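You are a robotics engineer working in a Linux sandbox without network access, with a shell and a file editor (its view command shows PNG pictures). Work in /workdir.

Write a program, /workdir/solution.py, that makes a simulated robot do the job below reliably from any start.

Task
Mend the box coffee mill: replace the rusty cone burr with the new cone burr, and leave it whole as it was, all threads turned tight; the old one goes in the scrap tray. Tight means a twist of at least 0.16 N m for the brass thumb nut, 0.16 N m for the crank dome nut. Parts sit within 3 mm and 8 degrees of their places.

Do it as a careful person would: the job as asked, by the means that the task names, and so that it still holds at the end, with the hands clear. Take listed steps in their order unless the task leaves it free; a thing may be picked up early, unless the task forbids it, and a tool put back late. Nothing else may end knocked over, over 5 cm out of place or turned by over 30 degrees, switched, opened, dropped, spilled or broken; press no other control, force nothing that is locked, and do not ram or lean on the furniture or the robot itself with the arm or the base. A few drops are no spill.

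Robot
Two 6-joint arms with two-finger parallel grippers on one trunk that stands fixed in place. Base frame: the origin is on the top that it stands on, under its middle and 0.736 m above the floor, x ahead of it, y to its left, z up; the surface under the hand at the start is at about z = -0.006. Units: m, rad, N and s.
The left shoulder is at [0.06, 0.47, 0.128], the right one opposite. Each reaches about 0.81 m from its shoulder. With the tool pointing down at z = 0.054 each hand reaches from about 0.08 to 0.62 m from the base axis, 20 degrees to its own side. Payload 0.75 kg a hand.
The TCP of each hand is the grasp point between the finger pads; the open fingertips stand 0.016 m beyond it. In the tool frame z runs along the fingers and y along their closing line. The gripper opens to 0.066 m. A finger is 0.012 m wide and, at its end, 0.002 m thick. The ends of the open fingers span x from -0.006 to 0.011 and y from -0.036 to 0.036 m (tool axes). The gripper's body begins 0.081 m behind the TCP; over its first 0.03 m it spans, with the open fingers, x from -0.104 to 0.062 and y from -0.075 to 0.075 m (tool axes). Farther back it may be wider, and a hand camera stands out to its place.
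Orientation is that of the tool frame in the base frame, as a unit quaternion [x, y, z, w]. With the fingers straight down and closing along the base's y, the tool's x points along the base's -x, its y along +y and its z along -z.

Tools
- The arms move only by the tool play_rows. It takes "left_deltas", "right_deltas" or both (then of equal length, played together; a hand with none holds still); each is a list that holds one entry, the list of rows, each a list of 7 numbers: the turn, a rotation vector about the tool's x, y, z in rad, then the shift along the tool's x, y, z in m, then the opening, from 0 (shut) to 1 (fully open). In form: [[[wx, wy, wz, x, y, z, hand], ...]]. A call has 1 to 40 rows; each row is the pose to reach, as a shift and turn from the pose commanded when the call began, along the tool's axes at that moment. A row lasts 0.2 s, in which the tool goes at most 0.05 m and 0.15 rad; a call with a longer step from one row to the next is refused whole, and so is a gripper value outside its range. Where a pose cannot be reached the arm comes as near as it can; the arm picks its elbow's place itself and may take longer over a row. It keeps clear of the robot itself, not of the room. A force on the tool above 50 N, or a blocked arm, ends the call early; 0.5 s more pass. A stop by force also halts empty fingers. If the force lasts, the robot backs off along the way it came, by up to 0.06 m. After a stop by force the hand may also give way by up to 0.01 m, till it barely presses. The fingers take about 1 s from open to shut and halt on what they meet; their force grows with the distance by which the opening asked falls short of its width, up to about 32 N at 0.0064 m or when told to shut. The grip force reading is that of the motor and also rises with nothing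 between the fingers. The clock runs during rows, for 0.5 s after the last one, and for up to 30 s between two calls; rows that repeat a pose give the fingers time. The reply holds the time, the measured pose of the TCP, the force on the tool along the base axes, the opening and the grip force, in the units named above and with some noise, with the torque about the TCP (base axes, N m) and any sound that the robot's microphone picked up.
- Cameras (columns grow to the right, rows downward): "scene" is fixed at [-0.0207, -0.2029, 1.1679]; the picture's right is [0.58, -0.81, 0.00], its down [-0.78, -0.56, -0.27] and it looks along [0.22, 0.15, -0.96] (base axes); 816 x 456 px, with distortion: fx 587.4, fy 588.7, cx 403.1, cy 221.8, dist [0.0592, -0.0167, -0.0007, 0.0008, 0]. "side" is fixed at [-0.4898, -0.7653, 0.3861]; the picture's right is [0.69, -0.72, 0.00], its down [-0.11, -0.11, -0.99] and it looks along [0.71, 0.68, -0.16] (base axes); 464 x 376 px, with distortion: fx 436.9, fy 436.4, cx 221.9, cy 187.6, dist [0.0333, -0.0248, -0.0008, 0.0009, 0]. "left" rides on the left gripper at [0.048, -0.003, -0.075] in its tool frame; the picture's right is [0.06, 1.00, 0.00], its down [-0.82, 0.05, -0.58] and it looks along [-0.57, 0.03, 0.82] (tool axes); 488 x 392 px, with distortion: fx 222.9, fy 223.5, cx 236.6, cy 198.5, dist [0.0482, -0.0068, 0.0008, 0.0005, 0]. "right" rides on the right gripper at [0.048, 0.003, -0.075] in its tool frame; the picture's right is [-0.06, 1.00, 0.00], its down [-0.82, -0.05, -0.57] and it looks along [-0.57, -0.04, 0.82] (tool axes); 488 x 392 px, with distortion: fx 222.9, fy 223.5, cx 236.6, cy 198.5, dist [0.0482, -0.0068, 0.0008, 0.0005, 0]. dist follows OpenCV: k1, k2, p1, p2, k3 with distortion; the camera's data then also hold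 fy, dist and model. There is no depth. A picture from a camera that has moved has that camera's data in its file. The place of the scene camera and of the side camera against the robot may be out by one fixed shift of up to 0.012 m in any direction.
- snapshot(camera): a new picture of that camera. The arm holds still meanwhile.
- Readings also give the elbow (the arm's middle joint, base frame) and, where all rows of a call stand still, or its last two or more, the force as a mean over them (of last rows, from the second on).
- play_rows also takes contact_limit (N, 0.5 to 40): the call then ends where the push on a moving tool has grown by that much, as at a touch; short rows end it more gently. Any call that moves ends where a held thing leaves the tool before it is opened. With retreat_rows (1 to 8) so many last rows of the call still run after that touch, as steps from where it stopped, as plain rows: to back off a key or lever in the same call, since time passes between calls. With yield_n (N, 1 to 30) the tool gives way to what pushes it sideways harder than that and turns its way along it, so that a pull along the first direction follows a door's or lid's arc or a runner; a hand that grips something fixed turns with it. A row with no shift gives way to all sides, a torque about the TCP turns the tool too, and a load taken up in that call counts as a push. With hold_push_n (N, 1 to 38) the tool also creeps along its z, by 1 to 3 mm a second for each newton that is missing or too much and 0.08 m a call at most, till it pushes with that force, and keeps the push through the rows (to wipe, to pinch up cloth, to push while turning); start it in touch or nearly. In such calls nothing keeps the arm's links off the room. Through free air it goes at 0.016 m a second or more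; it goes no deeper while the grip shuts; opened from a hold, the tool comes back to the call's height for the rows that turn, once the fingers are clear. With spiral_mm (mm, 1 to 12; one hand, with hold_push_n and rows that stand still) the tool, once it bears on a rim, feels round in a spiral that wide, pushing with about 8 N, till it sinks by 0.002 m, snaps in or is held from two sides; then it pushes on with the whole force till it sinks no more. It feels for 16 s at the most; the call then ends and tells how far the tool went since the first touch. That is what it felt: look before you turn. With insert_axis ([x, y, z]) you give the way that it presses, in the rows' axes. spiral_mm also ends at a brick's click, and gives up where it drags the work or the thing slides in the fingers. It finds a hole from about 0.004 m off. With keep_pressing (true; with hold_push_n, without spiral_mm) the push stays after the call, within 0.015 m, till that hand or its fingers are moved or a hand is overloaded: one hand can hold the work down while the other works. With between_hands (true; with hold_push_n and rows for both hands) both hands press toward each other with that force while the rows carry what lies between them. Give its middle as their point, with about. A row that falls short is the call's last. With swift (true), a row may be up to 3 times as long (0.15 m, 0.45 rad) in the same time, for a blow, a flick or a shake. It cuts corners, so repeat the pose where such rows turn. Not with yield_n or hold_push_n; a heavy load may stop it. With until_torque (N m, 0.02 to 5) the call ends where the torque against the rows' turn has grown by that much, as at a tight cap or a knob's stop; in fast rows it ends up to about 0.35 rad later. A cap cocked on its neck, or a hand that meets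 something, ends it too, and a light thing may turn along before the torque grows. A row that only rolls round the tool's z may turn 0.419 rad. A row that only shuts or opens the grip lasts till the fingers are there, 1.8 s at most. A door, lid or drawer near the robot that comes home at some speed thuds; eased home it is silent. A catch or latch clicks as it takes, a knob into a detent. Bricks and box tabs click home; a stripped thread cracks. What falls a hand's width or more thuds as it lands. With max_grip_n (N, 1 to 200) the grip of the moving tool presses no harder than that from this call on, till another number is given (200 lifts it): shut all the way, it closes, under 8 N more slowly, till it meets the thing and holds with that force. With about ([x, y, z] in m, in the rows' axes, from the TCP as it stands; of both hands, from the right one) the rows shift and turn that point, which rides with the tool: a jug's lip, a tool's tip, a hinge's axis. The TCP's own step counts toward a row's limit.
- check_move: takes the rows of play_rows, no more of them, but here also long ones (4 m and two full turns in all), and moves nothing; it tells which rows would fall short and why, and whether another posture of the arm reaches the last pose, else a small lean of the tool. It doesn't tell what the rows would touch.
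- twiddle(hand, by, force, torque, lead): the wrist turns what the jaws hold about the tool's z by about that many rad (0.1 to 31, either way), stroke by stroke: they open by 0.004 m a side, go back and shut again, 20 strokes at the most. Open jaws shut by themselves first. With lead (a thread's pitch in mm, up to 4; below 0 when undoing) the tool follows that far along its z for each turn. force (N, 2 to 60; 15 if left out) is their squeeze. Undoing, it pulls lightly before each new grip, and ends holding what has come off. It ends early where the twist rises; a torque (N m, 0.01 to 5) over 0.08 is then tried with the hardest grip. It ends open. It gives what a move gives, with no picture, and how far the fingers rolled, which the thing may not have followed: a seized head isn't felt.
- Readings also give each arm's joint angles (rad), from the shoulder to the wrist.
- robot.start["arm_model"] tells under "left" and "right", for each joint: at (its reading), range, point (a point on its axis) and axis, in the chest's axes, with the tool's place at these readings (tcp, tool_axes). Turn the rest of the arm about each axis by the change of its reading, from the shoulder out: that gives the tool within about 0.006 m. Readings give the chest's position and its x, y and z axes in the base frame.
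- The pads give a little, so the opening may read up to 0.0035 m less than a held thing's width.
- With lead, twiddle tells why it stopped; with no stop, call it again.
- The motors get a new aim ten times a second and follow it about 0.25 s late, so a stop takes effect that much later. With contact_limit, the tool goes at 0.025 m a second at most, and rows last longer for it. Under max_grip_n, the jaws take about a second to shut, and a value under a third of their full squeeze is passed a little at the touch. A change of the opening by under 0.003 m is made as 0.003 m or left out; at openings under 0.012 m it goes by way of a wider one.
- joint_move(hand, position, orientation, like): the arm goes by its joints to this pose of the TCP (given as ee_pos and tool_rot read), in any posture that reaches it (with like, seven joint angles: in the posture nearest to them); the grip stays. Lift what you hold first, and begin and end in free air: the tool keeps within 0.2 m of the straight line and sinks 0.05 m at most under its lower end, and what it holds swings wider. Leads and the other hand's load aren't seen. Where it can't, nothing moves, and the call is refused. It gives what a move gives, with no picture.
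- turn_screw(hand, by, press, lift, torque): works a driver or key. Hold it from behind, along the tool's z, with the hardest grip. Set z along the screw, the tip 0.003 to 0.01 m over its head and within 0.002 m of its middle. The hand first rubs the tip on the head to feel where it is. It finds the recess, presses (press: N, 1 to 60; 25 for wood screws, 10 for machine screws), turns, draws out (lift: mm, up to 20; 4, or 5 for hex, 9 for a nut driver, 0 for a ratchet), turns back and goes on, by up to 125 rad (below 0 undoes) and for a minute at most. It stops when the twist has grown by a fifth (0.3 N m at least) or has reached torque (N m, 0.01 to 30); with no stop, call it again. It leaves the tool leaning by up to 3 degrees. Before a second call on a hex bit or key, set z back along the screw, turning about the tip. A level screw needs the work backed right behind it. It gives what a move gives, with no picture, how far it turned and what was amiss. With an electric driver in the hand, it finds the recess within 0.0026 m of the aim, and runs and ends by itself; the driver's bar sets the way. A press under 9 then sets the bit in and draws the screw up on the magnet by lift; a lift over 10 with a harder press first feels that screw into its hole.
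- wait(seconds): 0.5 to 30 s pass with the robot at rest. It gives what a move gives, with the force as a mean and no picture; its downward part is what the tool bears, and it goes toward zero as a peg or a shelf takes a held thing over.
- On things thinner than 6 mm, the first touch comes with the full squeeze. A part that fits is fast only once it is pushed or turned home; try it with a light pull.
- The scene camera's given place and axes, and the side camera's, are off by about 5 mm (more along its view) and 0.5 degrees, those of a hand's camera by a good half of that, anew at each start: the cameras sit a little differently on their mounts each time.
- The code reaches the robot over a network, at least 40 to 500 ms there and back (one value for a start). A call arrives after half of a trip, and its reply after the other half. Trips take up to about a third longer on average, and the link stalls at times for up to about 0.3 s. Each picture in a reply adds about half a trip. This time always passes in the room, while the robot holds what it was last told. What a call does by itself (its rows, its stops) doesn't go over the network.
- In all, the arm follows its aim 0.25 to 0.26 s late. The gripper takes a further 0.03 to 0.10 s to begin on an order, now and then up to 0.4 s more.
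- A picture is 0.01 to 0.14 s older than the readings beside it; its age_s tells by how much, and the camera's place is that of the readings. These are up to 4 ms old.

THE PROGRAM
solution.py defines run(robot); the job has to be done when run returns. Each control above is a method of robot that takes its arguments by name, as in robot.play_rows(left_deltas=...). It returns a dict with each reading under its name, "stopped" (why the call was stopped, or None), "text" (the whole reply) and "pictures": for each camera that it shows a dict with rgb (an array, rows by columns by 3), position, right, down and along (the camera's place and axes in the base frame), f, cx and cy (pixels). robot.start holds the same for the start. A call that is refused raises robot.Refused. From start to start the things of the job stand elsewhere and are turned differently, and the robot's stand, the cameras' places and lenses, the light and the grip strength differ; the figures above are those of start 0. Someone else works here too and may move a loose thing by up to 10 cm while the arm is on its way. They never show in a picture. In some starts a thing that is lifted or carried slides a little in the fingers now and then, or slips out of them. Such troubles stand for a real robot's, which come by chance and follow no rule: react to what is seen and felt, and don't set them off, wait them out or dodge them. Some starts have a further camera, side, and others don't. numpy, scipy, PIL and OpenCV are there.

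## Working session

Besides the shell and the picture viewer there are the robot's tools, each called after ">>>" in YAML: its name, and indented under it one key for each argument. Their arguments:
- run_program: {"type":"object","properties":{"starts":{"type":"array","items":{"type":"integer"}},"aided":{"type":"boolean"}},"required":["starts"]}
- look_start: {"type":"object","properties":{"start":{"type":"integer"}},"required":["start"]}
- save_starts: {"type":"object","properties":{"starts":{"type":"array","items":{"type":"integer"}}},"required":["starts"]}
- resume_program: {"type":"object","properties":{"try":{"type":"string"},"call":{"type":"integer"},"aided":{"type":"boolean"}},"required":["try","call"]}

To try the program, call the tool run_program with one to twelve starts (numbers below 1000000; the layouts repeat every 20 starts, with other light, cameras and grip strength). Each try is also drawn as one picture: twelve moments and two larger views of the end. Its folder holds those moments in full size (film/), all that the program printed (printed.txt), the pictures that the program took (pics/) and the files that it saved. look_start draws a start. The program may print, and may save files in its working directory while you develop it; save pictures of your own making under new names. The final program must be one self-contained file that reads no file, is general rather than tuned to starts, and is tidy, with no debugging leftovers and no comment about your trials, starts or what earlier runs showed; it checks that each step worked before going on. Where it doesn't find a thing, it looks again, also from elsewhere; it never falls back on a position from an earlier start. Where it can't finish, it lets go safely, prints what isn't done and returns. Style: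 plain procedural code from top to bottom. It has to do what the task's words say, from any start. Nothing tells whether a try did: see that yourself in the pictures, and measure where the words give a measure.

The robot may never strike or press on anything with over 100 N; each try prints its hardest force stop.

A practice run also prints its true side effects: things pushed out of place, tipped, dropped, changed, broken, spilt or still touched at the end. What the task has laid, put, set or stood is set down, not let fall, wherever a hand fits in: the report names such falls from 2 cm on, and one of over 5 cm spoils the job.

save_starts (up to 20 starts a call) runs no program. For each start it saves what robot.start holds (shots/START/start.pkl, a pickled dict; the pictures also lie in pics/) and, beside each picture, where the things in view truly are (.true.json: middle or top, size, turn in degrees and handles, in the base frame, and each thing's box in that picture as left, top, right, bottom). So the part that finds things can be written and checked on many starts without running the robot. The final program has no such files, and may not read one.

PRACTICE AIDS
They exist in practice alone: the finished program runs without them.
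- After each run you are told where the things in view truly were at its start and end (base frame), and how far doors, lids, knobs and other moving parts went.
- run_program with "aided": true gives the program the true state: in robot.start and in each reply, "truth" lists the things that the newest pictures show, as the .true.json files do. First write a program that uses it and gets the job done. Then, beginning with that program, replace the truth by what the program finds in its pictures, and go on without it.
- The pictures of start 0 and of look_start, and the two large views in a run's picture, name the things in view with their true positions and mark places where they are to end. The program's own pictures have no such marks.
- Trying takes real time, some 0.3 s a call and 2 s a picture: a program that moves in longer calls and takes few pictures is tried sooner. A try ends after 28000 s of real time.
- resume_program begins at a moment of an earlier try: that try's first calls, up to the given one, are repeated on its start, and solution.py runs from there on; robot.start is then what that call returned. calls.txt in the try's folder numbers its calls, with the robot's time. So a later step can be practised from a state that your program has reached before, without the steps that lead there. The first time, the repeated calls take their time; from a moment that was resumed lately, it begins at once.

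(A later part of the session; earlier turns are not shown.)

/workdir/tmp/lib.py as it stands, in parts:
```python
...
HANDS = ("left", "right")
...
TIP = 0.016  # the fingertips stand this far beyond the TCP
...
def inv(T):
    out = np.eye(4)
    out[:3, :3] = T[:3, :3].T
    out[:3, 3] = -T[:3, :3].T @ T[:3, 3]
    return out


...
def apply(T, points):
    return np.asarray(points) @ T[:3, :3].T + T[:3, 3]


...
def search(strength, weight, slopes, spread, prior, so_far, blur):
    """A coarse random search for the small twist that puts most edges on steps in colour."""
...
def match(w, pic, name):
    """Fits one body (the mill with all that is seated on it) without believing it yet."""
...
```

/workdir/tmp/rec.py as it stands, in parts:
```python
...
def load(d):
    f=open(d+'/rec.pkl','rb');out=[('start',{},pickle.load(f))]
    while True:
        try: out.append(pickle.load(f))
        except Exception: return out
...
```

```bash
cd /workdir; cat src/90_run.py; cat build.sh; cat tmp/sh.sh; cat tmp/mk.sh; cat tmp/off.py; cat dev/hooks.py
```

```text
# ---------------------------------------------------------------- when a step has gone wrong

def clear_hands(w):
    """Stands on the table what is still held, and takes both hands away from the work."""
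    for hand, arm in w.arms.items():
        if arm.holds:
            if on_pin(w, arm.holds):
                lift_off(w, hand, arm.holds)
            set_down(w, hand, arm.holds, "table")
        if arm.opening == 0:
            grip(w, hand, min(arm.width + 0.014, FULL_OPENING))
        here = where(w, hand)
        if np.hypot(*here[:2, 3]) < 0.12 and here[2, 3] > 0.2:
            move(w, hand, pose(0.25 * (REST[hand] - here)[:3, 3]) @ here)
    overview(w)


def find_again(w, name):
    """Makes sure where a thing is: a part may still be on its pin, and the mill or the tray has seldom moved far."""
    distance = LOOK_FROM.get(name, 0.14)
    if name in located(w) and name not in SEATS:
        stand(w, name, where(w, name), doubt(0, 3, 8, 0 if name == "mill" else 2))
        if see(w, look_at(w, where(w, name)[:3, 3], distance), name, 0.35):
            return
    elif name in located(w) and on_pin(w, name, 0.1):
        last, turn = where(w, name), turn_of(w, name)
        heights = min(offset(w, name)[2], GRIPS[name].clear), LEDGES.get(name, 6 * MM), 0
        for _ in range(3):
            pic = look_at(w, raised(seat_of(w, name), heights[0] / 2)[:3, 3], distance)
            if see(w, pic, "mill") and see_on_pin(w, pic, name, turn, heights, 0.25):
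                return
        attach(w, name, "table", last, np.zeros(6))
    find(w, name)
    if name == "mill":
        w.mill_place = where(w, "mill")


def recover(w, part):
    clear_hands(w)
    if part:
        for name in ["mill"] + ["tray"] * (part == "rusty burr") + [part] * (part not in w.seated):
            find_again(w, name)


def attempt(w, step, part=None):
    """Tries a step several times, with a new look at things in between; tells whether it worked.
    A nut that has got lost on its way off the mill may lie in the hopper, and is looked for again later."""
    for turn in range(9):
        try:
            if turn or part and part not in located(w):
                recover(w, part)
            if part:
                step(w, part)
            else:
                step(w)
            return True
        except (Trouble, w.robot.Refused) as trouble:
            print("Trouble:", trouble)
            L("TROUBLE", trouble, _tb.format_exc().split("in attempt")[-1].count("File") and [x.split()[-1] for x in _tb.format_exc().splitlines() if "File" in x and not x.endswith((" g", " call"))])  #DEV
            if isinstance(trouble, Lost) and step is put_aside and part in NUTS and "mill" in located(w):
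                return True
    return False


def give_up(w):
    """Lowers what is still held until it bears on something, lets go and draws back."""
    for hand, arm in w.arms.items():
        try:
            if arm.holds:
                arm.holds = None
                for _ in range(4):
                    in_place(w, hand, [(0, 0)] * 30, **pushing(w, hand))
            grip(w, hand, min(arm.width + 0.014, FULL_OPENING))
            travel(w, hand, REST[hand])
        except (Trouble, w.robot.Refused) as trouble:
            print("Trouble:", trouble)


# ---------------------------------------------------------------- the job

def pick_up(w, part, place):
    """Takes a part from the table or off the mill; gives the hand that holds it."""
    on_mill = w.parent[part] == "mill"
    overview(w)
    if place != "table" and not on_mill:
        put_aside(w, part)
        if is_hemmed_in(w, part):
            set_down(w, pick_up(w, part, "table"), part, "table")
    hand, grasp = choose_grip(w, part, place)
    reach_for(w, hand, part, grasp)
    if on_mill and part in NUTS:
        undo_nut(w, hand, part, grasp)
    take_hold(w, hand, part)
    if on_mill:
        lift_off(w, hand, part)
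    return hand


def put_aside(w, part):
    """Stands a part on the table; one that has fallen over is turned up a quarter turn at a time."""
    for _ in range(5):
        fallen = has_fallen_over(w, part)
        if where(w, part)[2, 3] < 0.05 and not fallen:
            return
        set_down(w, pick_up(w, part, "table"), part, "table")
        if fallen:
            find(w, part)
    raise Trouble(f"the {part} does not stand up")


def in_tray(w, part):
    floor = w.shapes["tray"][0]["high"] * w.scale * MM
    return (np.abs(apply(inv(where(w, "tray")), where(w, part)[:3, 3])) < floor + (-0.01, -0.01, 0.02)).all()


def scrap(w, part):
    if not in_tray(w, part):
        set_down(w, pick_up(w, part, "tray"), part, "tray")
    if not in_tray(w, part):
        raise Trouble(f"the {part} is not in the tray")


def is_home(w, part):
    miss = offset(w, part)
    return np.hypot(*miss[:2]) < 2.5 * MM and miss[2] < 3 * MM


def fit_part(w, part):
    if not is_home(w, part):
        hand = pick_up(w, part, "mill")
        put_on = feel_for_pin if part == "crank" else slide_on
        put_on(w, hand, part, bring_over(w, hand, part))
        let_go(w, hand, part, "mill")
    if not is_home(w, part):
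        raise Trouble(f"the {part} does not sit in its place")


def screw_on(w, part):
    hand = pick_up(w, part, "mill")
    feel_for_pin(w, hand, part, bring_over(w, hand, part))
    do_up_nut(w, hand, part)


STEPS = [("find the mill, the tray and the new burr", survey, None),
         *[(f"take off the {part}", put_aside, part)
           for part in ("dome nut", "crank", "near thumb nut", "far thumb nut", "hopper", "ring burr")],
         ("put the rusty burr in the scrap tray", scrap, "rusty burr"),
         *[(f"fit the {part}", screw_on if part in NUTS else fit_part, part)
           for part in ("new burr", "ring burr", "hopper", "near thumb nut", "far thumb nut", "crank", "dome nut")],
         ("take the hands away", clear_hands, None)]


def run(robot):
    w = make_world(robot)
    for number, (_, step, part) in enumerate(STEPS):
        if not attempt(w, step, part):
            give_up(w)
            print("Not done:", "; ".join(words for words, _, _ in STEPS[number:]))
            return
    print("The mill is mended.")
#!/bin/bash
# build.sh final | dev [experiment file]
cd /workdir
if [ "$1" = final ]; then cat src/*.py | grep -v '#DEV' > solution.py
else cat src/*.py $2 dev/hooks.py > solution.py; fi
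python3 -m py_compile solution.py && wc -l solution.py
#!/bin/bash
awk -v a=$2 -v b=$3 '{n=substr($1,2)+0} n>=a&&n<=b' /workdir/runs/$1/log.txt | sed "s/play_rows//; s/{'spiral_mm.*]} p/SPIRAL p/; s/{'hold.*]} p/PUSH p/; s/ lean \[0. 0.\] s.*//; s/q6.*!/!/; s/ q6.*//; s/ [0-9]*s\]/]/; s/  */ /g" | cut -c1-140
#!/bin/bash
# mk.sh run call first last [recover]
cat > /workdir/dev/e16.py <<X
def run(robot):
    w = load_world(robot, "/workdir/runs/$1/st/$(printf %04d $2).pkl")
    if ${5:-0}: attempt(w, recover, STEPS[$3][2])
    for _, step, part in STEPS[$3:$4 + 1]:
        if not attempt(w, step, part): break
X
cd /workdir; ./build.sh dev dev/e16.py
import pickle,time,rec,lib
from lib import *
np.set_printoptions(suppress=True,precision=1,linewidth=200)
lib.L=print; lib.fmt=fmt=lambda T:f"{T[:3,3]*1000} yaw {yaw_of(T)/DEG:.0f} tilt {tilt_of(T)/DEG:.0f}"
lib._tracked=lambda w,pic,name,fits,j,ok: print('  track',name,[round(f.share,2) for f in fits],j,ok,fmt(where(w,name)))
_R={}
def state(run,n):
    d='/workdir/runs/'+run
    if d not in _R: _R[d]=rec.load(d)
    w=SimpleNamespace(**pickle.load(open(f'{d}/st/{n:04d}.pkl','rb'))); c,p=rec.pic(_R[d],n)
    return w,prepare(w,c,p),{t['name']:t for t in _R[d][n][2].get('truth') or []}

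# ======================= DEV HOOKS
import os as _os, pickle as _pk, time as _tm, traceback as _tb
np.set_printoptions(suppress=True, linewidth=200, precision=1)
_D = SimpleNamespace(f=None, n=0, t=0, truth={}, w=None, pic=None, rec=None)
def L(*a):
    print(f"[{_D.n} {_D.t:.0f}s]", *a, file=_D.f, flush=True)
_NM = {"mill": "box coffee mill", "rusty burr": "rusty cone burr", "new burr": "new cone burr", "ring burr": "ring burr", "hopper": "bean hopper", "near thumb nut": "brass thumb nut", "far thumb nut": "brass thumb nut", "crank": "mill crank", "dome nut": "crank dome nut", "tray": "scrap tray"}
_CE = {"mill": (0, 0, 94.2), "rusty burr": (0, 0, 15.5), "new burr": (0, 0, 15.5), "ring burr": (0, 0, 11), "hopper": (0, 0, 33.2), "near thumb nut": (0, 0, 7), "far thumb nut": (0, 0, 7), "crank": (45.5, 0, 19.5), "dome nut": (0, 0, 9.25), "tray": (0, 0, 13.5)}
def fmt(T):
    return f"{T[:3,3]*1000} yaw {yaw_of(T)/DEG:.1f} lean {T[:2,2]/DEG}" + (" FLIP" if T[2,2] < 0 else "")
def tru(w, name):
    c = _D.truth.get(_NM.get(name))
    if not c or name not in w.parent: return ""
    p = apply(where(w, name), np.array(_CE[name]) * MM * w.scale)
    t = min(c, key=lambda t: np.linalg.norm(t["centre"] - p))
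    return f"| est-true {(p - t['centre'])*1000} tyaw {t['yaw']} ttilt {t['tilt']}"
class _Rob:
    def __init__(s, r):
        s.r = r; s.start = r.start; s.Refused = r.Refused; s.note(r.start)
    def note(s, rep):
        new = {}
        for t in rep.get("truth") or []: new.setdefault(t["name"], []).append(t)
        if new: _D.truth = new
        _D.t = rep.get("time_s", _D.t)
    def __getattr__(s, k):
        def call(**a):
            try: rep = getattr(s.r, k)(**a)
            except s.r.Refused as e:
                L("REFUSED", k, e); raise
            _D.n += 1; s.note(rep)
            _pk.dump((k, a, {x: (y if x != "pictures" else {c: {**p, "rgb": cv2.imencode(".png", p["rgb"], [cv2.IMWRITE_PNG_COMPRESSION, 1])[1]} for c, p in y.items()}) for x, y in rep.items()}), _D.rec); _D.rec.flush()
            if k != "snapshot":
                h = a.get("hand") or ("right" if "right_deltas" in a else "left")
                ex = {x: y for x, y in rep.items() if y and not x.startswith(("left_", "right_", "chest", "stops so far", "time_s", "text", "truth", "pictures")) and "joints allow" not in x}
                rows = a.get(h + "_deltas", [[]])[0]
                L("  .", k, h[0], len(rows), np.array(rows[-1][:6]) * [57.3, 57.3, 57.3, 1e3, 1e3, 1e3] if rows else "", {x: y for x, y in a.items() if "deltas" not in x and x != "hand"} or "", "p", np.array(rep.get(h + "_ee_pos", [0])) * 1000, "F", rep.get(h + "_ft_force"), "Tz", rep.get(h + "_ft_torque", [0])[-1], "w", rep.get(h + "_gripper_width"), "q6", rep.get(h + "_joint angles", [0])[-1], "!" + str(ex)[:150] if ex else "")
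            return rep
        return call
def _flush():
    pic = _D.pic
    if pic is None: return
    im = cv2.resize((255 * (pic["rgb"][..., ::-1] / 255.) ** .7).astype(np.uint8), None, fx=2, fy=2, interpolation=cv2.INTER_CUBIC)
    for P, hit in pic.get("marks", [])[-4:]:
        for p, h in zip(project(pic, P), hit):
            cv2.circle(im, (int(p[0] * 2 + 1), int(p[1] * 2 + 1)), 1, (0, 255, 0) if h > .25 else (255, 0, 255), -1)
    cv2.imwrite(f"ov/{pic['n']:04d}_{pic['camera'][0]}.jpg", im, [cv2.IMWRITE_JPEG_QUALITY, 88]); _D.pic = None
_snapshot = snapshot
def snapshot(w, camera):
    _flush(); _D.w = w; pic = _snapshot(w, camera); pic["n"] = _D.n; _D.pic = pic
    _pk.dump({k: v for k, v in vars(w).items() if k not in ("robot", "room", "to_unknown", "to_tall", "by_wall")}, open(f"st/{_D.n:04d}.pkl", "wb"))
    return pic
def _tracked(w, pic, name, fits, jumped, ok):
    f = fits[int(jumped)]; st = f.update[2]
    rel = f"rel {twist(inv(seat_of(w, name)) @ upright((0, 0, 0), 0) @ where(w, name))[2]/DEG:.1f}d {offset(w, name) * 1000} tilt {tilt_of(where(w, name))/DEG:.1f}" if name in SEATS and "mill" in w.parent and np.hypot(*offset(w, name)[:2]) < 0.03 else fmt(where(w, name))
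    L("see" if w is _D.w else "guess", pic["camera"][0], name, "OK" if ok else "NO", f"JUMP({fits[0].share:.2f})" * int(jumped), f"{f.share:.2f} chi {np.sqrt(st@np.linalg.solve(f.update[1], st)):.1f}", st * [57.3, 57.3, 57.3, 1e3, 1e3, 1e3] if jumped else "", rel, f"s {w.scale:.3f}" if name == "mill" else "", tru(w, name))
def _wrap(name):
    fn = globals().get(name)
    if fn is None: return
    def g(w, *a, **k):
        L(">>", name, *[x for x in a if isinstance(x, (str, float, int))]); r = fn(w, *a, **k)
        if name == "calibrate_camera": L("<<", r)
        return r
    globals()[name] = g
for _n in "calibrate_camera survey find put_aside scrap fit_part screw_on find_again clear_hands take_hold undo_nut do_up_nut wring_nut feel_for_pin lift_off set_down slide_on get_past_ledge let_go recover confirm".split(): _wrap(_n)
STEPS = [(a, globals()[b.__name__], c) for a, b, c in STEPS]
def load_world(robot, path):
    w = SimpleNamespace(**_pk.load(open(path, "rb"))); w.robot = robot; w.views = getattr(w, "views", []); w.last_seen = getattr(w, "last_seen", {})
    m = _os.path.dirname(path) + "/map.pkl"
    if _os.path.exists(m): w.room, w.to_unknown, w.to_tall, w.by_wall = (*_pk.load(open(m, "rb")), GRID[..., 0] > 0.6)[:4]; _pk.dump((w.room, w.to_unknown, w.to_tall, w.by_wall), open("st/map.pkl", "wb"))
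    w.mill_place = getattr(w, "mill_place", where(w, "mill"))
    _D.w = w; take_readings(w, robot.start); return w
_map_table = map_table
def map_table(w, pic):
    _map_table(w, pic); _pk.dump((w.room, w.to_unknown, w.to_tall, w.by_wall), open("st/map.pkl", "wb"))
_run = run
def run(robot):
    _os.makedirs("ov", exist_ok=True); _os.makedirs("st", exist_ok=True); cv2.setNumThreads(1)
    _D.f = open("log.txt", "w"); _D.rec = open("rec.pkl", "wb"); _pk.dump(robot.start, _D.rec); t = _tm.time(); c = _tm.process_time()
    try: _run(_Rob(robot))
    except Exception:
        L(_tb.format_exc()); print("CRASH", _tb.format_exc().splitlines()[-1])
    _flush(); L("real", _tm.time() - t, "cpu", _tm.process_time() - c)
def T_(name):
    return [(t["centre"], t["foot_top_z"], t["yaw"], t["tilt"]) for t in _D.truth.get(_NM[name], [])]
```

```bash
cd /workdir; grep -n "TROUBLE\|>> fit_part crank" runs/052_start121/log.txt | cut -c1-200; grep -n "TROUBLE" runs/052_start129/log.txt runs/052_start137/log.txt runs/052_start131/log.txt| cut -c1-200
```

```text
962:[712 1459s] >> fit_part crank
1013:[747 1509s] TROUBLE the crank is not where it was expected ['attempt', 'fit_part', 'feel_for_pin', 'line_up', 'look']
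1038:[764 1563s] >> fit_part crank
1057:[779 1597s] TROUBLE the crank is not where it was expected ['attempt', 'fit_part', 'bring_over', 'look']
1080:[794 1636s] >> fit_part crank
1098:[808 1666s] TROUBLE the crank is not where it was expected ['attempt', 'fit_part', 'bring_over', 'look']
1111:[816 1685s] TROUBLE the crank is not where it was expected ['attempt', 'recover', 'clear_hands', 'set_down', 'let_go', 'look']
1124:[823 1707s] >> fit_part crank
1142:[837 1738s] TROUBLE the crank is not where it was expected ['attempt', 'fit_part', 'bring_over', 'look']
1165:[852 1779s] >> fit_part crank
1271:[928 1950s] TROUBLE the crank does not go on ['attempt', 'fit_part', 'feel_for_pin']
1303:[949 1999s] >> fit_part crank
1322:[964 2034s] TROUBLE the crank is not where it was expected ['attempt', 'fit_part', 'bring_over', 'look']
1345:[979 2074s] >> fit_part crank
runs/052_start129/log.txt:538:[420 863s] TROUBLE the rusty burr has slipped out of the fingers ['attempt', 'scrap', 'pick_up', 'lift_off', 'move', 'play', 'send']
runs/052_start129/log.txt:1036:[768 1491s] TROUBLE the crank is not where it was expected ['attempt', 'fit_part', 'bring_over', 'look']
runs/052_start137/log.txt:528:[408 1017s] TROUBLE the rusty burr has slipped out of the fingers ['attempt', 'scrap', 'pick_up', 'lift_off', 'move', 'play', 'send']
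runs/052_start137/log.txt:1151:[831 1846s] TROUBLE the crank is not where it was expected ['attempt', 'fit_part', 'pick_up', 'reach_for', 'look']
runs/052_start131/log.txt:660:[496 1093s] TROUBLE the ring burr is not where it was expected ['attempt', 'fit_part', 'pick_up', 'reach_for', 'look']
```

```bash
cd /workdir; tmp/sh.sh 052_start121 712 810; tmp/sh.sh 052_start129 755 770
```

```text
[712] see r mill OK 0.54 chi 0.8 [235.6 -36.2 -5.6] yaw -3.5
[712] see r far thumb nut OK 0.64 chi 0.6 rel 120.1d [ 0. 0. -0.7] tilt 0.0 
[712] >> fit_part crank
[713] . r 31 [ 1.2 -2.6 116.3 273.9 199.7 -171.9] p [ 227.1 -436.4 322.5] F [4.3, 1.3, 4.2] Tz 0.01 w 0.034
[714] >> put_aside crank
[714] plan crank mill left cost 10.8 other 17.4 heading -118 lean 0 (array([ 1.3, 0.1, 2.2, -0. , 0.8, -0.8]), np.float64(0.0))
[715] . l 30 [ 2.3 2.4 116.2 82.7 -270.5 235.9] p [158.5 153.2 100.9] F [-0.1, -0.1, 3.6] Tz 0.03 w 0.0442
[716] see l crank OK 0.62 chi 1.0 [161.2 162.6 -3.7] yaw 61.8 lean [0. 0.] 
[717] . l 2 [ 0.2 -0.2 -0.8 5.6 -2.2 46.4] p [157. 160.3 53.9] F [-0.2, -0.8, 3.6] Tz -0.04 w 0.0442
[718] see l crank OK 0.58 chi 0.2 [161.3 162.5 -3.6] yaw 61.9 lean [0. 0.] 
[719] . l 1 [-0.1 0.2 -0.1 -0.8 1.8 20.3] p [157.9 156.7 32.3] F [1.2, -1.3, 3.2] Tz -0.04 w 0.0442
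[720] . l 3 [-0.1 0.4 -0.1 2. -0.1 14. ] p [157.8 158.2 18. ] F [-0.5, -0.9, 3.3] Tz -0.02 w 0.0442
[721] see l crank OK 0.49 chi 1.0 [161.4 162.2 -4. ] yaw 62.1 lean [0. 0.] 
[721] >> take_hold left crank
[722] . l 1 [-0.4 -0.5 0. -2.3 1.8 -4.2] p [158.3 158.6 17.7] F [-0.7, -0.7, -2.3] Tz 0.07 w 0.0442
[723] . l 2 [0. 0. 0. 0. 0. 0.] p [157.8 158.5 17.8] F [0.1, 0.3, -0.7] Tz -0.02 w 0.0221
[724] see l crank OK 0.70 chi 1.7 [161.4 163.5 -2.6] yaw 61.7 lean [-0.6 -0.8] 
[725] . l 34 [ 1. -7.9 -112.5 -147.4 150.1 -215.9] p [231.2 -37.7 236.1] F [-6.6, 14.4, -7.7] Tz -0.01 w 0.0221
[726] see l mill OK 0.90 chi 0.8 [236.4 -36. -5.7] yaw -3.7
[726] see l crank OK JUMP(0.10) 0.33 chi 1.5 [-2.4 1. -4.4 -2.1 -1.4 -1.5] rel -4.3d [-1.3 -0.5 43.2] tilt 4.2 
[726] see l hopper OK 0.62 chi 1.3 rel -0.5d [-0.4 -0.5 0.1] tilt 0.0 
[726] >> feel_for_pin left crank -6.865993105381689e-17
[727] . l 3 [ 0.2 2. -4.3 0.3 2.6 0.2] p [229.5 -37.8 224.7] F [2.8, -11.2, 2.3] Tz 0.0 w 0.0221
[728] see l mill OK 0.67 chi 0.5 [236.6 -35.9 -5.7] yaw -3.8
[728] see l crank OK 0.35 chi 0.7 rel -1.1d [-3.6 -0.4 31.6] tilt 3.6 
[729] . l 1 [-1.1 1.7 -1.2 -5.4 -0.5 11.6] p [235.2 -36. 226.5] F [-2.4, 2.5, 0.4] Tz -0.04 w 0.0221
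[730] see l mill OK 0.70 chi 0.6 [236.4 -36.1 -5.7] yaw -3.8
[730] see l crank OK 0.40 chi 0.5 rel -0.2d [ 1.4 1.3 32.9] tilt 3.2 
[731] . l 1 [-0.2 -0.5 0. 2.8 -2. 1.4] p [234.7 -37.9 224.7] F [-6.1, 14.7, -6.0] Tz -0.01 w 0.0221
[732] see l mill OK 0.69 chi 0.4 [236.5 -35.9 -5.7] yaw -3.8
[732] see l crank OK 0.39 chi 0.8 rel 0.1d [ 0.9 -0.8 31.3] tilt 3.2 
[733] . l 1 [ 0.3 -0.1 0.3 1.6 2.3 -6.7] p [232.2 -38.2 221.2] F [4.6, -19.3, 8.4] Tz 0.0 w 0.0221
[734] see l mill OK 0.69 chi 0.5 [236.5 -36.3 -5.7] yaw -3.8
[734] see l crank OK 0.36 chi 0.7 rel -0.1d [-1.3 -0.7 27.3] tilt 3.1 
[735] . l 1 [ 0.1 -1. -0. -0.9 -0. -1.1] p [232.6 -37.5 221.5] F [5.7, -17.7, 7.2] Tz -0.03 w 0.0221
[736] see l mill OK 0.69 chi 0.3 [236.7 -36.1 -5.7] yaw -3.8
[736] see l crank OK JUMP(0.37) 0.47 chi 1.9 [-6.2 9.8 -1.5 0.3 -0.4 1.1] rel -1.4d [-0.9 0.4 28.9] tilt 11.6 
[737] . l 2 [ 2.7 11.3 -2.6 -7. -0.2 6.2] p [244.2 -34.7 226.2] F [-5.9, 11.0, -5.0] Tz 0.03 w 0.0221
[738] see l mill OK 0.70 chi 2.1 [236.6 -36.2 -5.7] yaw -3.8
[738] see l crank OK 0.38 chi 1.5 rel 0.7d [ 7.9 2.7 31.9] tilt 4.7 
[739] . l 1 [ 3.5 3.6 1. 10.1 -0.8 -9.1] p [238.7 -38.1 222.3] F [9.8, -18.2, 3.5] Tz -0.03 w 0.0221
[740] . l 1 [-0.9 0.2 -0.3 -1.8 0.4 7.1] p [237.7 -38. 222.1] F [8.1, -16.4, 8.9] Tz 0.0 w 0.0221
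[741] . l 18 [0. 0. 0. 0. 0. 0.] PUSH p [237.5 -38. 222. ] F [7.7, -16.3, 7.8] Tz 0.0 w 0.0221
[742] see l mill OK 0.75 chi 1.2 [237.1 -36.1 -5.6] yaw -3.8
[742] see l crank OK JUMP(0.44) 0.57 chi 4.1 [ 1.3 23.7 -1. -4.6 1.2 1.3] rel -1.3d [ 4. -2.6 28.5] tilt 23.5 
[743] . l 2 [-1.8 1.6 -2.2 -0.1 2.6 10.7] p [234.5 -35.9 219.9] F [-4.7, 7.3, -4.2] Tz 0.07 w 0.0221
[743] BEAR -0.02
[744] see l mill OK 0.76 chi 3.4 [236.3 -35.6 -5.5] yaw -3.8
[744] see l crank OK 0.58 chi 1.4 rel -0.6d [ 1.1 -0.8 26.1] tilt 23.3 
[745] . l 1 [ 1.2 -0.4 0.6 5.9 -2.8 -18.2] p [235.5 -35.4 234.5] F [-5.6, 11.5, -6.3] Tz 0.05 w 0.0221
[746] . l 5 [ 2.6 20.7 -1.4 -8.9 3.8 5.9] p [243.8 -32.1 225.9] F [-9.9, 13.6, -5.7] Tz 0.16 w 0.0221
[747] see l mill OK 0.57 chi 2.9 [236. -35.9 -5.3] yaw -3.9
[747] see l crank NO 0.11 chi 1.6 rel -0.2d [ 3.4 1.4 31.8] tilt 8.1 
[747] TROUBLE the crank is not where it was expected ['attempt', 'fit_part', 'feel_for_pin', 'line_up', 'look']
[747] >> recover crank
[747] >> clear_hands
[747] >> set_down left crank table
[748] . l 40 [ -80.7 0.4 139.1 -75.3 338.1 -200.1] p [370. 342. 254.9] F [6.2, -3.6, 3.0] Tz 0.04 w 0.0221
[749] . l 13 [ 1.2 19.7 15.9 -9.1 -30.1 162.8] p [400.9 367.9 98.9] F [0.5, -1.0, 2.0] Tz 0.11 w 0.0221
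[750] see l crank NO 0.08 chi 1.6 [409.6 368.8 83.5] yaw 0.2 lean [0.3 0.9] 
[751] . l 3 [ 1.2 0.6 0.3 -32.5 -5.5 55.7] p [409.4 373. 37.8] F [-1.3, -0.2, 3.2] Tz 0.12 w 0.0221
[752] . l 1 [-0.4 0.6 -0.3 4.6 2.4 -2.9] p [409.2 373.1 37.3] F [-1.7, -1.5, -1.3] Tz 0.09 w 0.0221
[753] . l 25 [0. 0. 0. 0. 0. 0.] PUSH p [412.8 371.9 29.3] F [-1.7, 0.9, 4.5] Tz 0.2 w 0.0221
[753] >> let_go left crank table
[754] . l 2 [0. 0. 0. 0. 0. 0.] p [411.7 372.2 27.6] F [-2.0, 1.4, 1.9] Tz -0.14 w 0.0439
[755] . l 4 [ -0.7 0.4 -0.3 1.8 0.9 -45.1] p [387.7 364.4 58.9] F [6.2, -3.7, -4.8] Tz -0.19 w 0.0439
[756] see l crank OK 0.53 chi 3.8 [419.9 370.8 6.9] yaw -0.5 lean [ 0. -0.] 
[757] . l 40 [ 54.1 -11.1 -155.8 69.5 -101.7 -282.9] p [239.5 432.5 322.5] F [0.7, -0.6, -3.6] Tz 0.02 w 0.0439
[758] . l 3 [ 0.1 0.2 -1.5 1.7 0.2 -0.9] p [237.4 433. 324.1] F [1.1, 0.8, -1.9] Tz -0.01 w 0.0439
[759] >> find_again mill
[760] . r 30 [ -0.7 2.3 -120.5 -9.1 375.6 68.4] p [249.2 -58.1 266.3] F [-6.4, -11.8, -7.9] Tz -0.03 w 0.066
[761] see r mill OK 0.63 chi 1.5 [237.5 -35.8 -5.2] yaw -3.6
[761] >> find_again crank
[761] >> find crank
[761] >> confirm crank
[762] . r 28 [ 0.3 -2.6 120. 322.4 202.1 -60.3] p [ 227.2 -440.1 324.6] F [4.2, 0.3, 3.6] Tz 0.0 w 0.066
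[763] . l 22 [ 0.2 1.2 78.7 -176.1 -37.5 194. ] p [415.9 384.6 140.9] F [-0.3, 0.1, 4.9] Tz -0.01 w 0.066
[764] see l crank OK 0.69 chi 0.4 [420. 372.5 -5.8] yaw -0.4 lean [0. 0.] 
[764] >> fit_part crank
[765] . l 22 [ 0.3 -1. -79.3 74.8 -168.8 -187.3] p [238.1 434.4 322.1] F [3.6, -1.2, 3.8] Tz -0.01 w 0.066
[766] >> put_aside crank
[766] plan crank mill left cost 13.6 other inf heading -0 lean 0 (array([0.3, 0.3, 2. , 0. , 0.9, 0.3]), np.float64(0.0))
[767] . l 16 [ -0.8 0.3 -0.8 -183.2 -55.4 234.4] p [423. 366.3 98. ] F [0.2, -0.6, 3.6] Tz 0.0 w 0.0439
[768] see l crank OK 0.64 chi 0.6 [420.4 372.6 -5.6] yaw -0.7 lean [0. 0.] 
[769] . l 2 [ 0.4 0. -0.5 0.4 4.1 46.2] p [421.7 367.6 52.2] F [0.8, 0.0, 3.9] Tz -0.05 w 0.0439
[770] see l crank OK 0.63 chi 0.9 [419.8 372.2 -5.5] yaw -0.7 lean [0. 0.] 
[771] . l 1 [-0.5 -0.1 0.2 -0.8 1.3 20.1] p [423.3 368.7 31.1] F [1.8, -0.2, 3.1] Tz 0.06 w 0.0439
[772] . l 3 [ 0.4 0.1 -0.1 0.9 -0.8 14.6] p [422.6 367.9 16.9] F [0.2, 0.0, 3.5] Tz -0.03 w 0.0439
[773] see l crank OK 0.62 chi 1.3 [419.6 372.1 -6.1] yaw -0.7 lean [0. 0.] 
[773] >> take_hold left crank
[774] . l 1 [ 0.1 -0.7 0. -2.9 -0.6 -5.3] p [422.2 367.9 16. ] F [0.5, -1.1, 0.2] Tz -0.05 w 0.0439
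[775] . l 2 [0. 0. 0. 0. 0. 0.] p [422.2 367.7 16. ] F [-3.8, 0.5, -0.4] Tz 0.02 w 0.0221
[776] see l crank OK 0.61 chi 0.4 [419.8 371.7 -5.9] yaw -0.5 lean [-0.3 0.1] 
[777] . l 40 [ 2.2 -3.3 151.3 163.2 -273.8 -281.4] p [264.5 106. 303.6] F [-4.6, 9.1, -8.0] Tz -0.02 w 0.0221
[778] . l 9 [ -2.7 -0.5 34.5 -94.2 99. 78.8] p [233. -34.2 236.2] F [-3.7, 15.0, -7.4] Tz 0.02 w 0.0221
[779] see l mill OK 0.55 chi 0.8 [237. -36.1 -5.2] yaw -3.7
[779] see l crank NO 0.06 chi 1.0 rel 0.1d [ 1.3 1.2 43.8] tilt 5.5 
[779] TROUBLE the crank is not where it was expected ['attempt', 'fit_part', 'bring_over', 'look']
[779] >> recover crank
[779] >> clear_hands
[779] >> set_down left crank table
[780] . l 20 [ 6.7 0.5 -66.1 -96.8 -236. 102.8] p [154.4 192.2 108. ] F [0.0, 0.0, 2.3] Tz 0.02 w 0.0221
[781] see l crank NO 0.02 chi 0.6 [159.8 195.8 86.2] yaw -119.7 lean [0.1 0.4] 
[782] . l 3 [-0.3 0.8 0.3 3.7 2.1 66.5] p [156.5 192.7 42.4] F [0.9, 0.0, 4.4] Tz 0.01 w 0.0221
[783] . l 1 [-0.4 -0.5 -0.2 -1.9 1.7 -3.8] p [155.7 192.8 41.4] F [-0.9, 3.5, -0.9] Tz -0.02 w 0.0221
[784] . l 25 [0. 0. 0. 0. 0. 0.] PUSH p [156.8 189. 35.4] F [0.7, -0.3, 4.7] Tz -0.05 w 0.0221
[784] >> let_go left crank table
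[785] . l 2 [0. 0. 0. 0. 0. 0.] p [156.8 188.6 35.4] F [0.2, -0.5, 4.4] Tz -0.08 w 0.0439
[786] . l 4 [ -1.2 -1.4 0.4 -6.4 3.4 -49.8] p [155.5 187.1 77.9] F [1.6, -1.2, -5.6] Tz 0.0 w 0.0439
[787] see l crank OK 0.39 chi 6.3 [162.6 193.9 8.5] yaw -109.3 lean [-0. 0.] 
[788] . l 29 [ -3. -0.4 -118.5 242.8 -45.2 -257.7] p [238.8 433.8 318.5] F [0.8, 0.3, -4.7] Tz -0.02 w 0.0439
[789] >> find_again mill
[790] . r 23 [ 2.4 0.8 20.1 15.1 400.5 76.1] p [222.5 -38.9 265.4] F [-4.1, -12.5, -6.5] Tz 0.02 w 0.066
[791] see r mill OK 0.63 chi 0.9 [236.8 -36.8 -5.4] yaw -3.9
[791] >> find_again crank
[791] >> find crank
[791] >> confirm crank
[792] . r 23 [ -2.5 -1.1 -20.2 -148.5 -370.3 -59.9] p [ 226.6 -435.7 323. ] F [4.1, 1.2, 5.5] Tz 0.0 w 0.066
[793] . l 18 [ -0.8 3.6 18.5 103.6 -227.1 192.1] p [138.1 199.3 143.9] F [0.2, 0.0, 4.1] Tz -0.03 w 0.066
[794] see l crank OK 0.62 chi 0.7 [161.5 192.8 -4.1] yaw -108.7 lean [0. 0.] 
[794] >> fit_part crank
[795] . l 18 [ 0.4 -3.5 -18.5 -14.3 247.4 -193.9] p [238.5 431.7 319.6] F [1.0, -0.9, -3.6] Tz 0.0 w 0.066
[796] >> put_aside crank
[796] plan crank mill left cost 18.0 other 21.2 heading -109 lean 0 (array([ 1.2, 0.1, 2.3, -0. , 0.8, -0.7]), np.float64(0.0))
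[797] . l 26 [ 2.4 3. 106.8 85.6 -234.5 237.5] p [157.2 189.1 97.9] F [0.4, -0.8, 3.3] Tz -0.02 w 0.0439
[798] see l crank OK 0.59 chi 0.7 [161.6 192.6 -4.1] yaw -108.9 lean [0. 0.] 
[799] . l 2 [ 0.1 0.1 -1.1 0.9 0.8 45. ] p [157.4 188.7 53.2] F [0.2, -0.6, 3.1] Tz -0.04 w 0.0439
[800] see l crank OK 0.57 chi 1.0 [161.3 193. -3.8] yaw -108.9 lean [0. 0.] 
[801] . l 1 [-0.3 0.1 0.8 0.7 1. 20.1] p [157.5 187.8 33.7] F [0.3, -1.2, 4.0] Tz -0.05 w 0.0439
[802] . l 3 [-0.3 0.3 -0.2 1.7 1. 16.1] p [158.3 187.9 16.7] F [-0.7, -2.0, 4.1] Tz 0.04 w 0.0439
[803] see l crank OK 0.53 chi 1.0 [161. 193.4 -4. ] yaw -109.0 lean [0. 0.] 
[803] >> take_hold left crank
[804] . l 1 [-0.3 -0.6 -0. -2.5 1.5 -3.9] p [158.8 188.1 16.5] F [-0.7, -0.6, -1.2] Tz 0.06 w 0.0439
[805] . l 2 [0. 0. 0. 0. 0. 0.] p [159.1 188.4 16.5] F [1.5, 0.0, 0.9] Tz -0.03 w 0.0221
[806] see l crank OK 0.52 chi 1.0 [162.2 192.8 -4. ] yaw -109.7 lean [0.4 0. ] 
[807] . l 25 [ -6.9 -2.7 77.1 -202.3 129.1 -218.1] p [230. -35.8 235.5] F [-2.0, 5.0, -2.9] Tz 0.02 w 0.0221
[808] see l mill OK 0.54 chi 0.8 [236.6 -36.4 -5.3] yaw -3.8
[808] see l crank NO 0.06 chi 1.3 rel -0.3d [-1.5 -0. 43.8] tilt 5.9 
[808] TROUBLE the crank is not where it was expected ['attempt', 'fit_part', 'bring_over', 'look']
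[808] >> recover crank
[808] >> clear_hands
[808] >> set_down left crank table
[809] . l 34 [ 4.1 6.9 -125.9 208.9 -419. 78.1] p [464.3 350.6 104.4] F [-0.3, -0.4, 1.6] Tz -0.05 w 0.0221
[810] see l crank NO 0.04 chi 1.2 [463.7 355.9 82.1] yaw -59.7 lean [0.6 0.3] 
[755] see r crank OK 0.60 chi 4.0 [ 485.6 -372.7 -4. ] yaw 101.2 lean [-0. -0.] 
[756] . r 2 [ 0.1 0.3 0.5 -2.1 -2.8 44.1] p [ 476.9 -374.4 50.9] F [1.1, 0.2, 2.4] Tz -0.01 w 0.0441
[757] see r crank OK 0.61 chi 3.3 [ 485.4 -372.1 -5.5] yaw 101.1 lean [-0. -0.] 
[758] . r 1 [ 0.1 -0.3 -0.2 3.2 -1.4 22.1] p [ 477.5 -376.5 29.9] F [0.9, 0.6, 3.4] Tz -0.02 w 0.0441
[759] . r 3 [-0. -0.1 -0.3 -1.9 -0.8 16.3] p [ 479. -374.9 13.5] F [1.9, 0.5, 3.9] Tz 0.02 w 0.0441
[760] . r 1 [ 0.4 0.2 0.5 0.9 -1. -6.9] p [ 478.8 -375. 13.1] F [5.8, 1.1, -1.5] Tz 0.01 w 0.0441
[761] see r crank OK 0.55 chi 1.9 [ 485. -372.3 -6. ] yaw 101.2 lean [-0. -0.] 
[762] . r 1 [-0.3 0.1 0.1 0.3 0.7 0.3] p [ 478.7 -375.1 12.9] F [6.1, 1.3, -1.6] Tz -0.02 w 0.0441
[763] . r 1 [-0.4 0.1 0.2 0.3 0.9 0.4] p [ 476.8 -376.8 13.1] F [0.0, 0.1, -2.0] Tz -0.04 w 0.0441
[764] . r 1 [ 0.6 -0.5 -0.6 -1.9 -2.3 -0. ] p [ 477.4 -374.8 12.8] F [0.9, 0.7, 0.2] Tz 0.03 w 0.0441
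[764] >> take_hold right crank
[765] . r 2 [0. 0. 0. 0. 0. 0.] p [ 477.5 -374.7 12.8] F [1.2, 0.9, 0.4] Tz 0.03 w 0.021
[766] see r crank OK 0.59 chi 0.7 [ 484.8 -372.6 -5.6] yaw 100.9 lean [0. 0.6] 
[767] . r 35 [ -4.5 0.5 -118.2 -342.6 237.2 -184.9] p [197. -83.9 215.5] F [-1.9, -8.5, -4.4] Tz -0.01 w 0.021
[768] see r mill OK 0.69 chi 1.3 [199.8 -75.1 -9.8] yaw 37.8
[768] see r crank NO 0.07 chi 0.8 rel -0.1d [ 0.9 0.4 39.3] tilt 1.2 
[768] TROUBLE the crank is not where it was expected ['attempt', 'fit_part', 'bring_over', 'look']
[768] >> recover crank
[768] >> clear_hands
[768] >> set_down right crank table
[769] . r 34 [ 4. -3.1 128.6 92. 164. 113.5] p [ 362.6 -157.8 100.4] F [0.0, 1.5, 2.0] Tz 0.06 w 0.021
[770] see r crank OK JUMP(0.06) 0.38 chi 5.0 [ 1.3 24.2 9.3 -0.7 -0.3 -5.8] [ 366.1 -154. 73.9] yaw 100.4 lean [-0.2 23.1] 
```

```bash
cd /workdir; cat tmp/mont.py; python3 tmp/mont.py 052_start121 724 726 776 779 808 052_start129:768
```

```text
import sys,glob,cv2,numpy as np
run=sys.argv[1]; ims=[]
for n in sys.argv[2:]:
    r=run
    if ':' in n: r,n=n.split(':')
    f=glob.glob(f'/workdir/runs/{r}/ov/{int(n):04d}_*')[0]; im=cv2.imread(f)
    if f.endswith('_s.jpg'): im=im[50:750,350:1220]
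    im=cv2.resize(im,(500,400),interpolation=cv2.INTER_AREA); cv2.putText(im,n,(5,20),0,.7,(0,0,255),2); ims.append(im)
c=3 if len(ims)!=4 else 2
while len(ims)%c: ims.append(ims[0]*0)
cv2.imwrite('/workdir/tmp/v.jpg',np.vstack([np.hstack(ims[i:i+c]) for i in range(0,len(ims),c)]))
```

View /workdir/tmp/v.jpg

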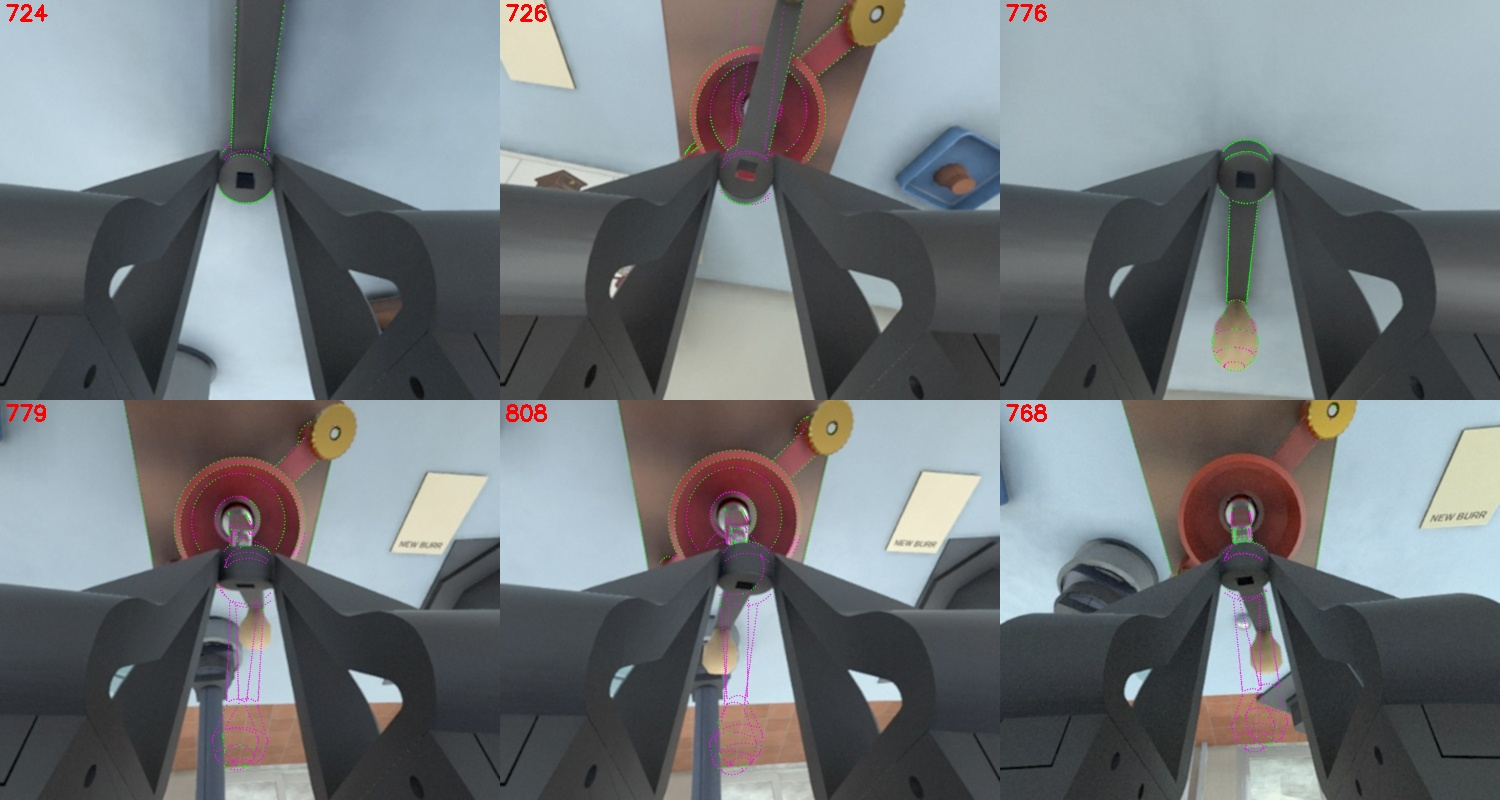

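```bash
cd /workdir; cat src/*.py > tmp/lib.py; cat > tmp/sag.py <<'X'
import glob,re,pickle,sys,os
from off import *
for d in sorted(glob.glob('/workdir/runs/04[56]_*')+glob.glob('/workdir/runs/05[02]_*')):
    L_=open(d+'/log.txt').read().splitlines()
    out=[]
    for i,l in enumerate(L_):
        m=re.search(r'>> take_hold (\w+) crank',l)
        if m:
            seq=[]
            for k in L_[i+1:i+60]:
                if 'let_go' in k or 'feel_for' in k or 'TROUBLE' in k: break
                mm=re.match(r'\[(\d+) .*see . crank (OK|NO) (JUMP)?',k)
                if mm: seq.append((int(mm[1]),mm[2],mm[3]))
            if len(seq)<2: continue
            try: w=SimpleNamespace(**pickle.load(open(f'{d}/st/{seq[1][0]:04d}.pkl','rb')))
            except Exception as e: continue
            if w.parent['crank'] not in HANDS: continue
            g=inv(w.local['crank']); tip=apply(g,(0.0035,0,TIP))*1000
            bad=any(s[1]=='NO' or s[2] for s in seq[1:])
            out.append(f"{m[1][0]}{'+' if g[0,0]>0 else '-'} x{tip[0]*np.sign(g[0,0]):.1f} z{tip[2]:.1f}{' BAD' if bad else ''}")
    print(os.path.basename(d)[:3],d.split('start')[1],' | '.join(out))
X
cd tmp; OMP_NUM_THREADS=1 python3 sag.py
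```

```text
045 66 l+ x0.0 z-1.6 | l- x1.9 z1.0
045 69 r+ x3.1 z2.4 | r+ x0.4 z1.1
045 72 l+ x1.4 z1.6 | l+ x-0.4 z1.5
045 73 r+ x1.9 z0.3 | l- x1.5 z0.8
045 74 l+ x0.5 z0.7 | l+ x0.1 z-1.1
045 75 l+ x0.3 z1.9 | l+ x0.9 z-0.5
045 77 l+ x1.4 z0.8 BAD | l+ x0.8 z-1.1
045 78 l+ x1.8 z2.4 | l+ x0.1 z2.5
046 80 l+ x1.1 z1.4
046 81 l+ x0.9 z3.6 | l+ x2.1 z3.3
046 82 l+ x0.8 z7.6 BAD | l+ x1.1 z-0.2
046 83 l+ x1.7 z1.7 | l+ x0.7 z1.1
046 84 l- x2.1 z0.5 | l- x3.2 z4.3
046 85 l+ x2.2 z1.0 | l+ x0.9 z1.1
046 86 l+ x2.3 z1.7 | l+ x-0.6 z0.2
046 87 r- x1.9 z0.4 | r- x2.4 z1.3 | r- x0.8 z1.9
046 88 r+ x1.2 z1.1 | r+ x-0.5 z0.6
046 89 r+ x0.7 z0.3 | r+ x0.3 z0.4 | r+ x90.6 z24.1 | r- x-89.7 z23.7 | r- x1.5 z3.9
046 90 l+ x1.6 z0.6 | l+ x1.2 z0.4
046 91 l+ x0.8 z1.7 | l+ x-0.0 z0.1
050 100 l+ x1.9 z1.8 | l+ x0.1 z0.6
050 102 l+ x1.5 z0.2
050 103 l+ x0.2 z1.3 | l+ x0.0 z0.0
050 110 l+ x1.7 z-0.1 | l+ x0.1 z1.3
050 112 l+ x1.7 z0.9
050 113 r- x1.8 z1.4 | r- x1.8 z0.4 BAD
050 114 r- x1.7 z1.6 | r- x3.4 z3.2 | r- x2.2 z2.4
050 115 l+ x2.9 z0.5 | l+ x0.1 z0.0
050 116 r+ x1.6 z-0.6 | r+ x0.2 z0.7
050 117 l- x1.8 z0.8 | l- x2.2 z2.5 | l- x2.8 z1.7 | r+ x-0.8 z-0.1 BAD | r+ x-0.0 z-1.3
050 118 l+ x2.3 z4.8 | l+ x2.2 z1.0
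050 119 r+ x1.1 z0.0 | r+ x0.8 z-0.1 BAD
052 121 l+ x1.5 z4.4 BAD | l+ x1.4 z1.6 BAD | l- x2.8 z3.0 BAD | l- x2.6 z2.1 BAD | l- x2.7 z3.0 BAD | r+ x-0.6 z2.8 BAD | r- x3.0 z2.4 BAD | r+ x0.2 z0.1 BAD
052 122 l+ x1.1 z-1.0 | l+ x0.9 z1.2
052 124 l- x1.8 z0.6 | l- x2.5 z3.2
052 125 l+ x1.2 z0.5 | l+ x0.7 z-0.7
052 126 r+ x0.8 z-0.2 | r+ x1.7 z1.3
052 127 l+ x0.4 z1.5 | l+ x-0.7 z-0.2
052 128 r+ x0.9 z3.0 BAD | r+ x-0.6 z1.6
052 129 r- x1.5 z3.3 BAD | r- x0.8 z2.0 BAD | r+ x1.1 z1.1
052 131 l+ x0.6 z1.1 | l+ x0.8 z1.6
052 132 l+ x1.6 z0.7
052 134 r- x-87.3 z24.4 | r- x-87.4 z22.6 | r- x-0.4 z-4.6
052 137 l+ x0.4 z0.3 | l- x1.2 z2.6
```

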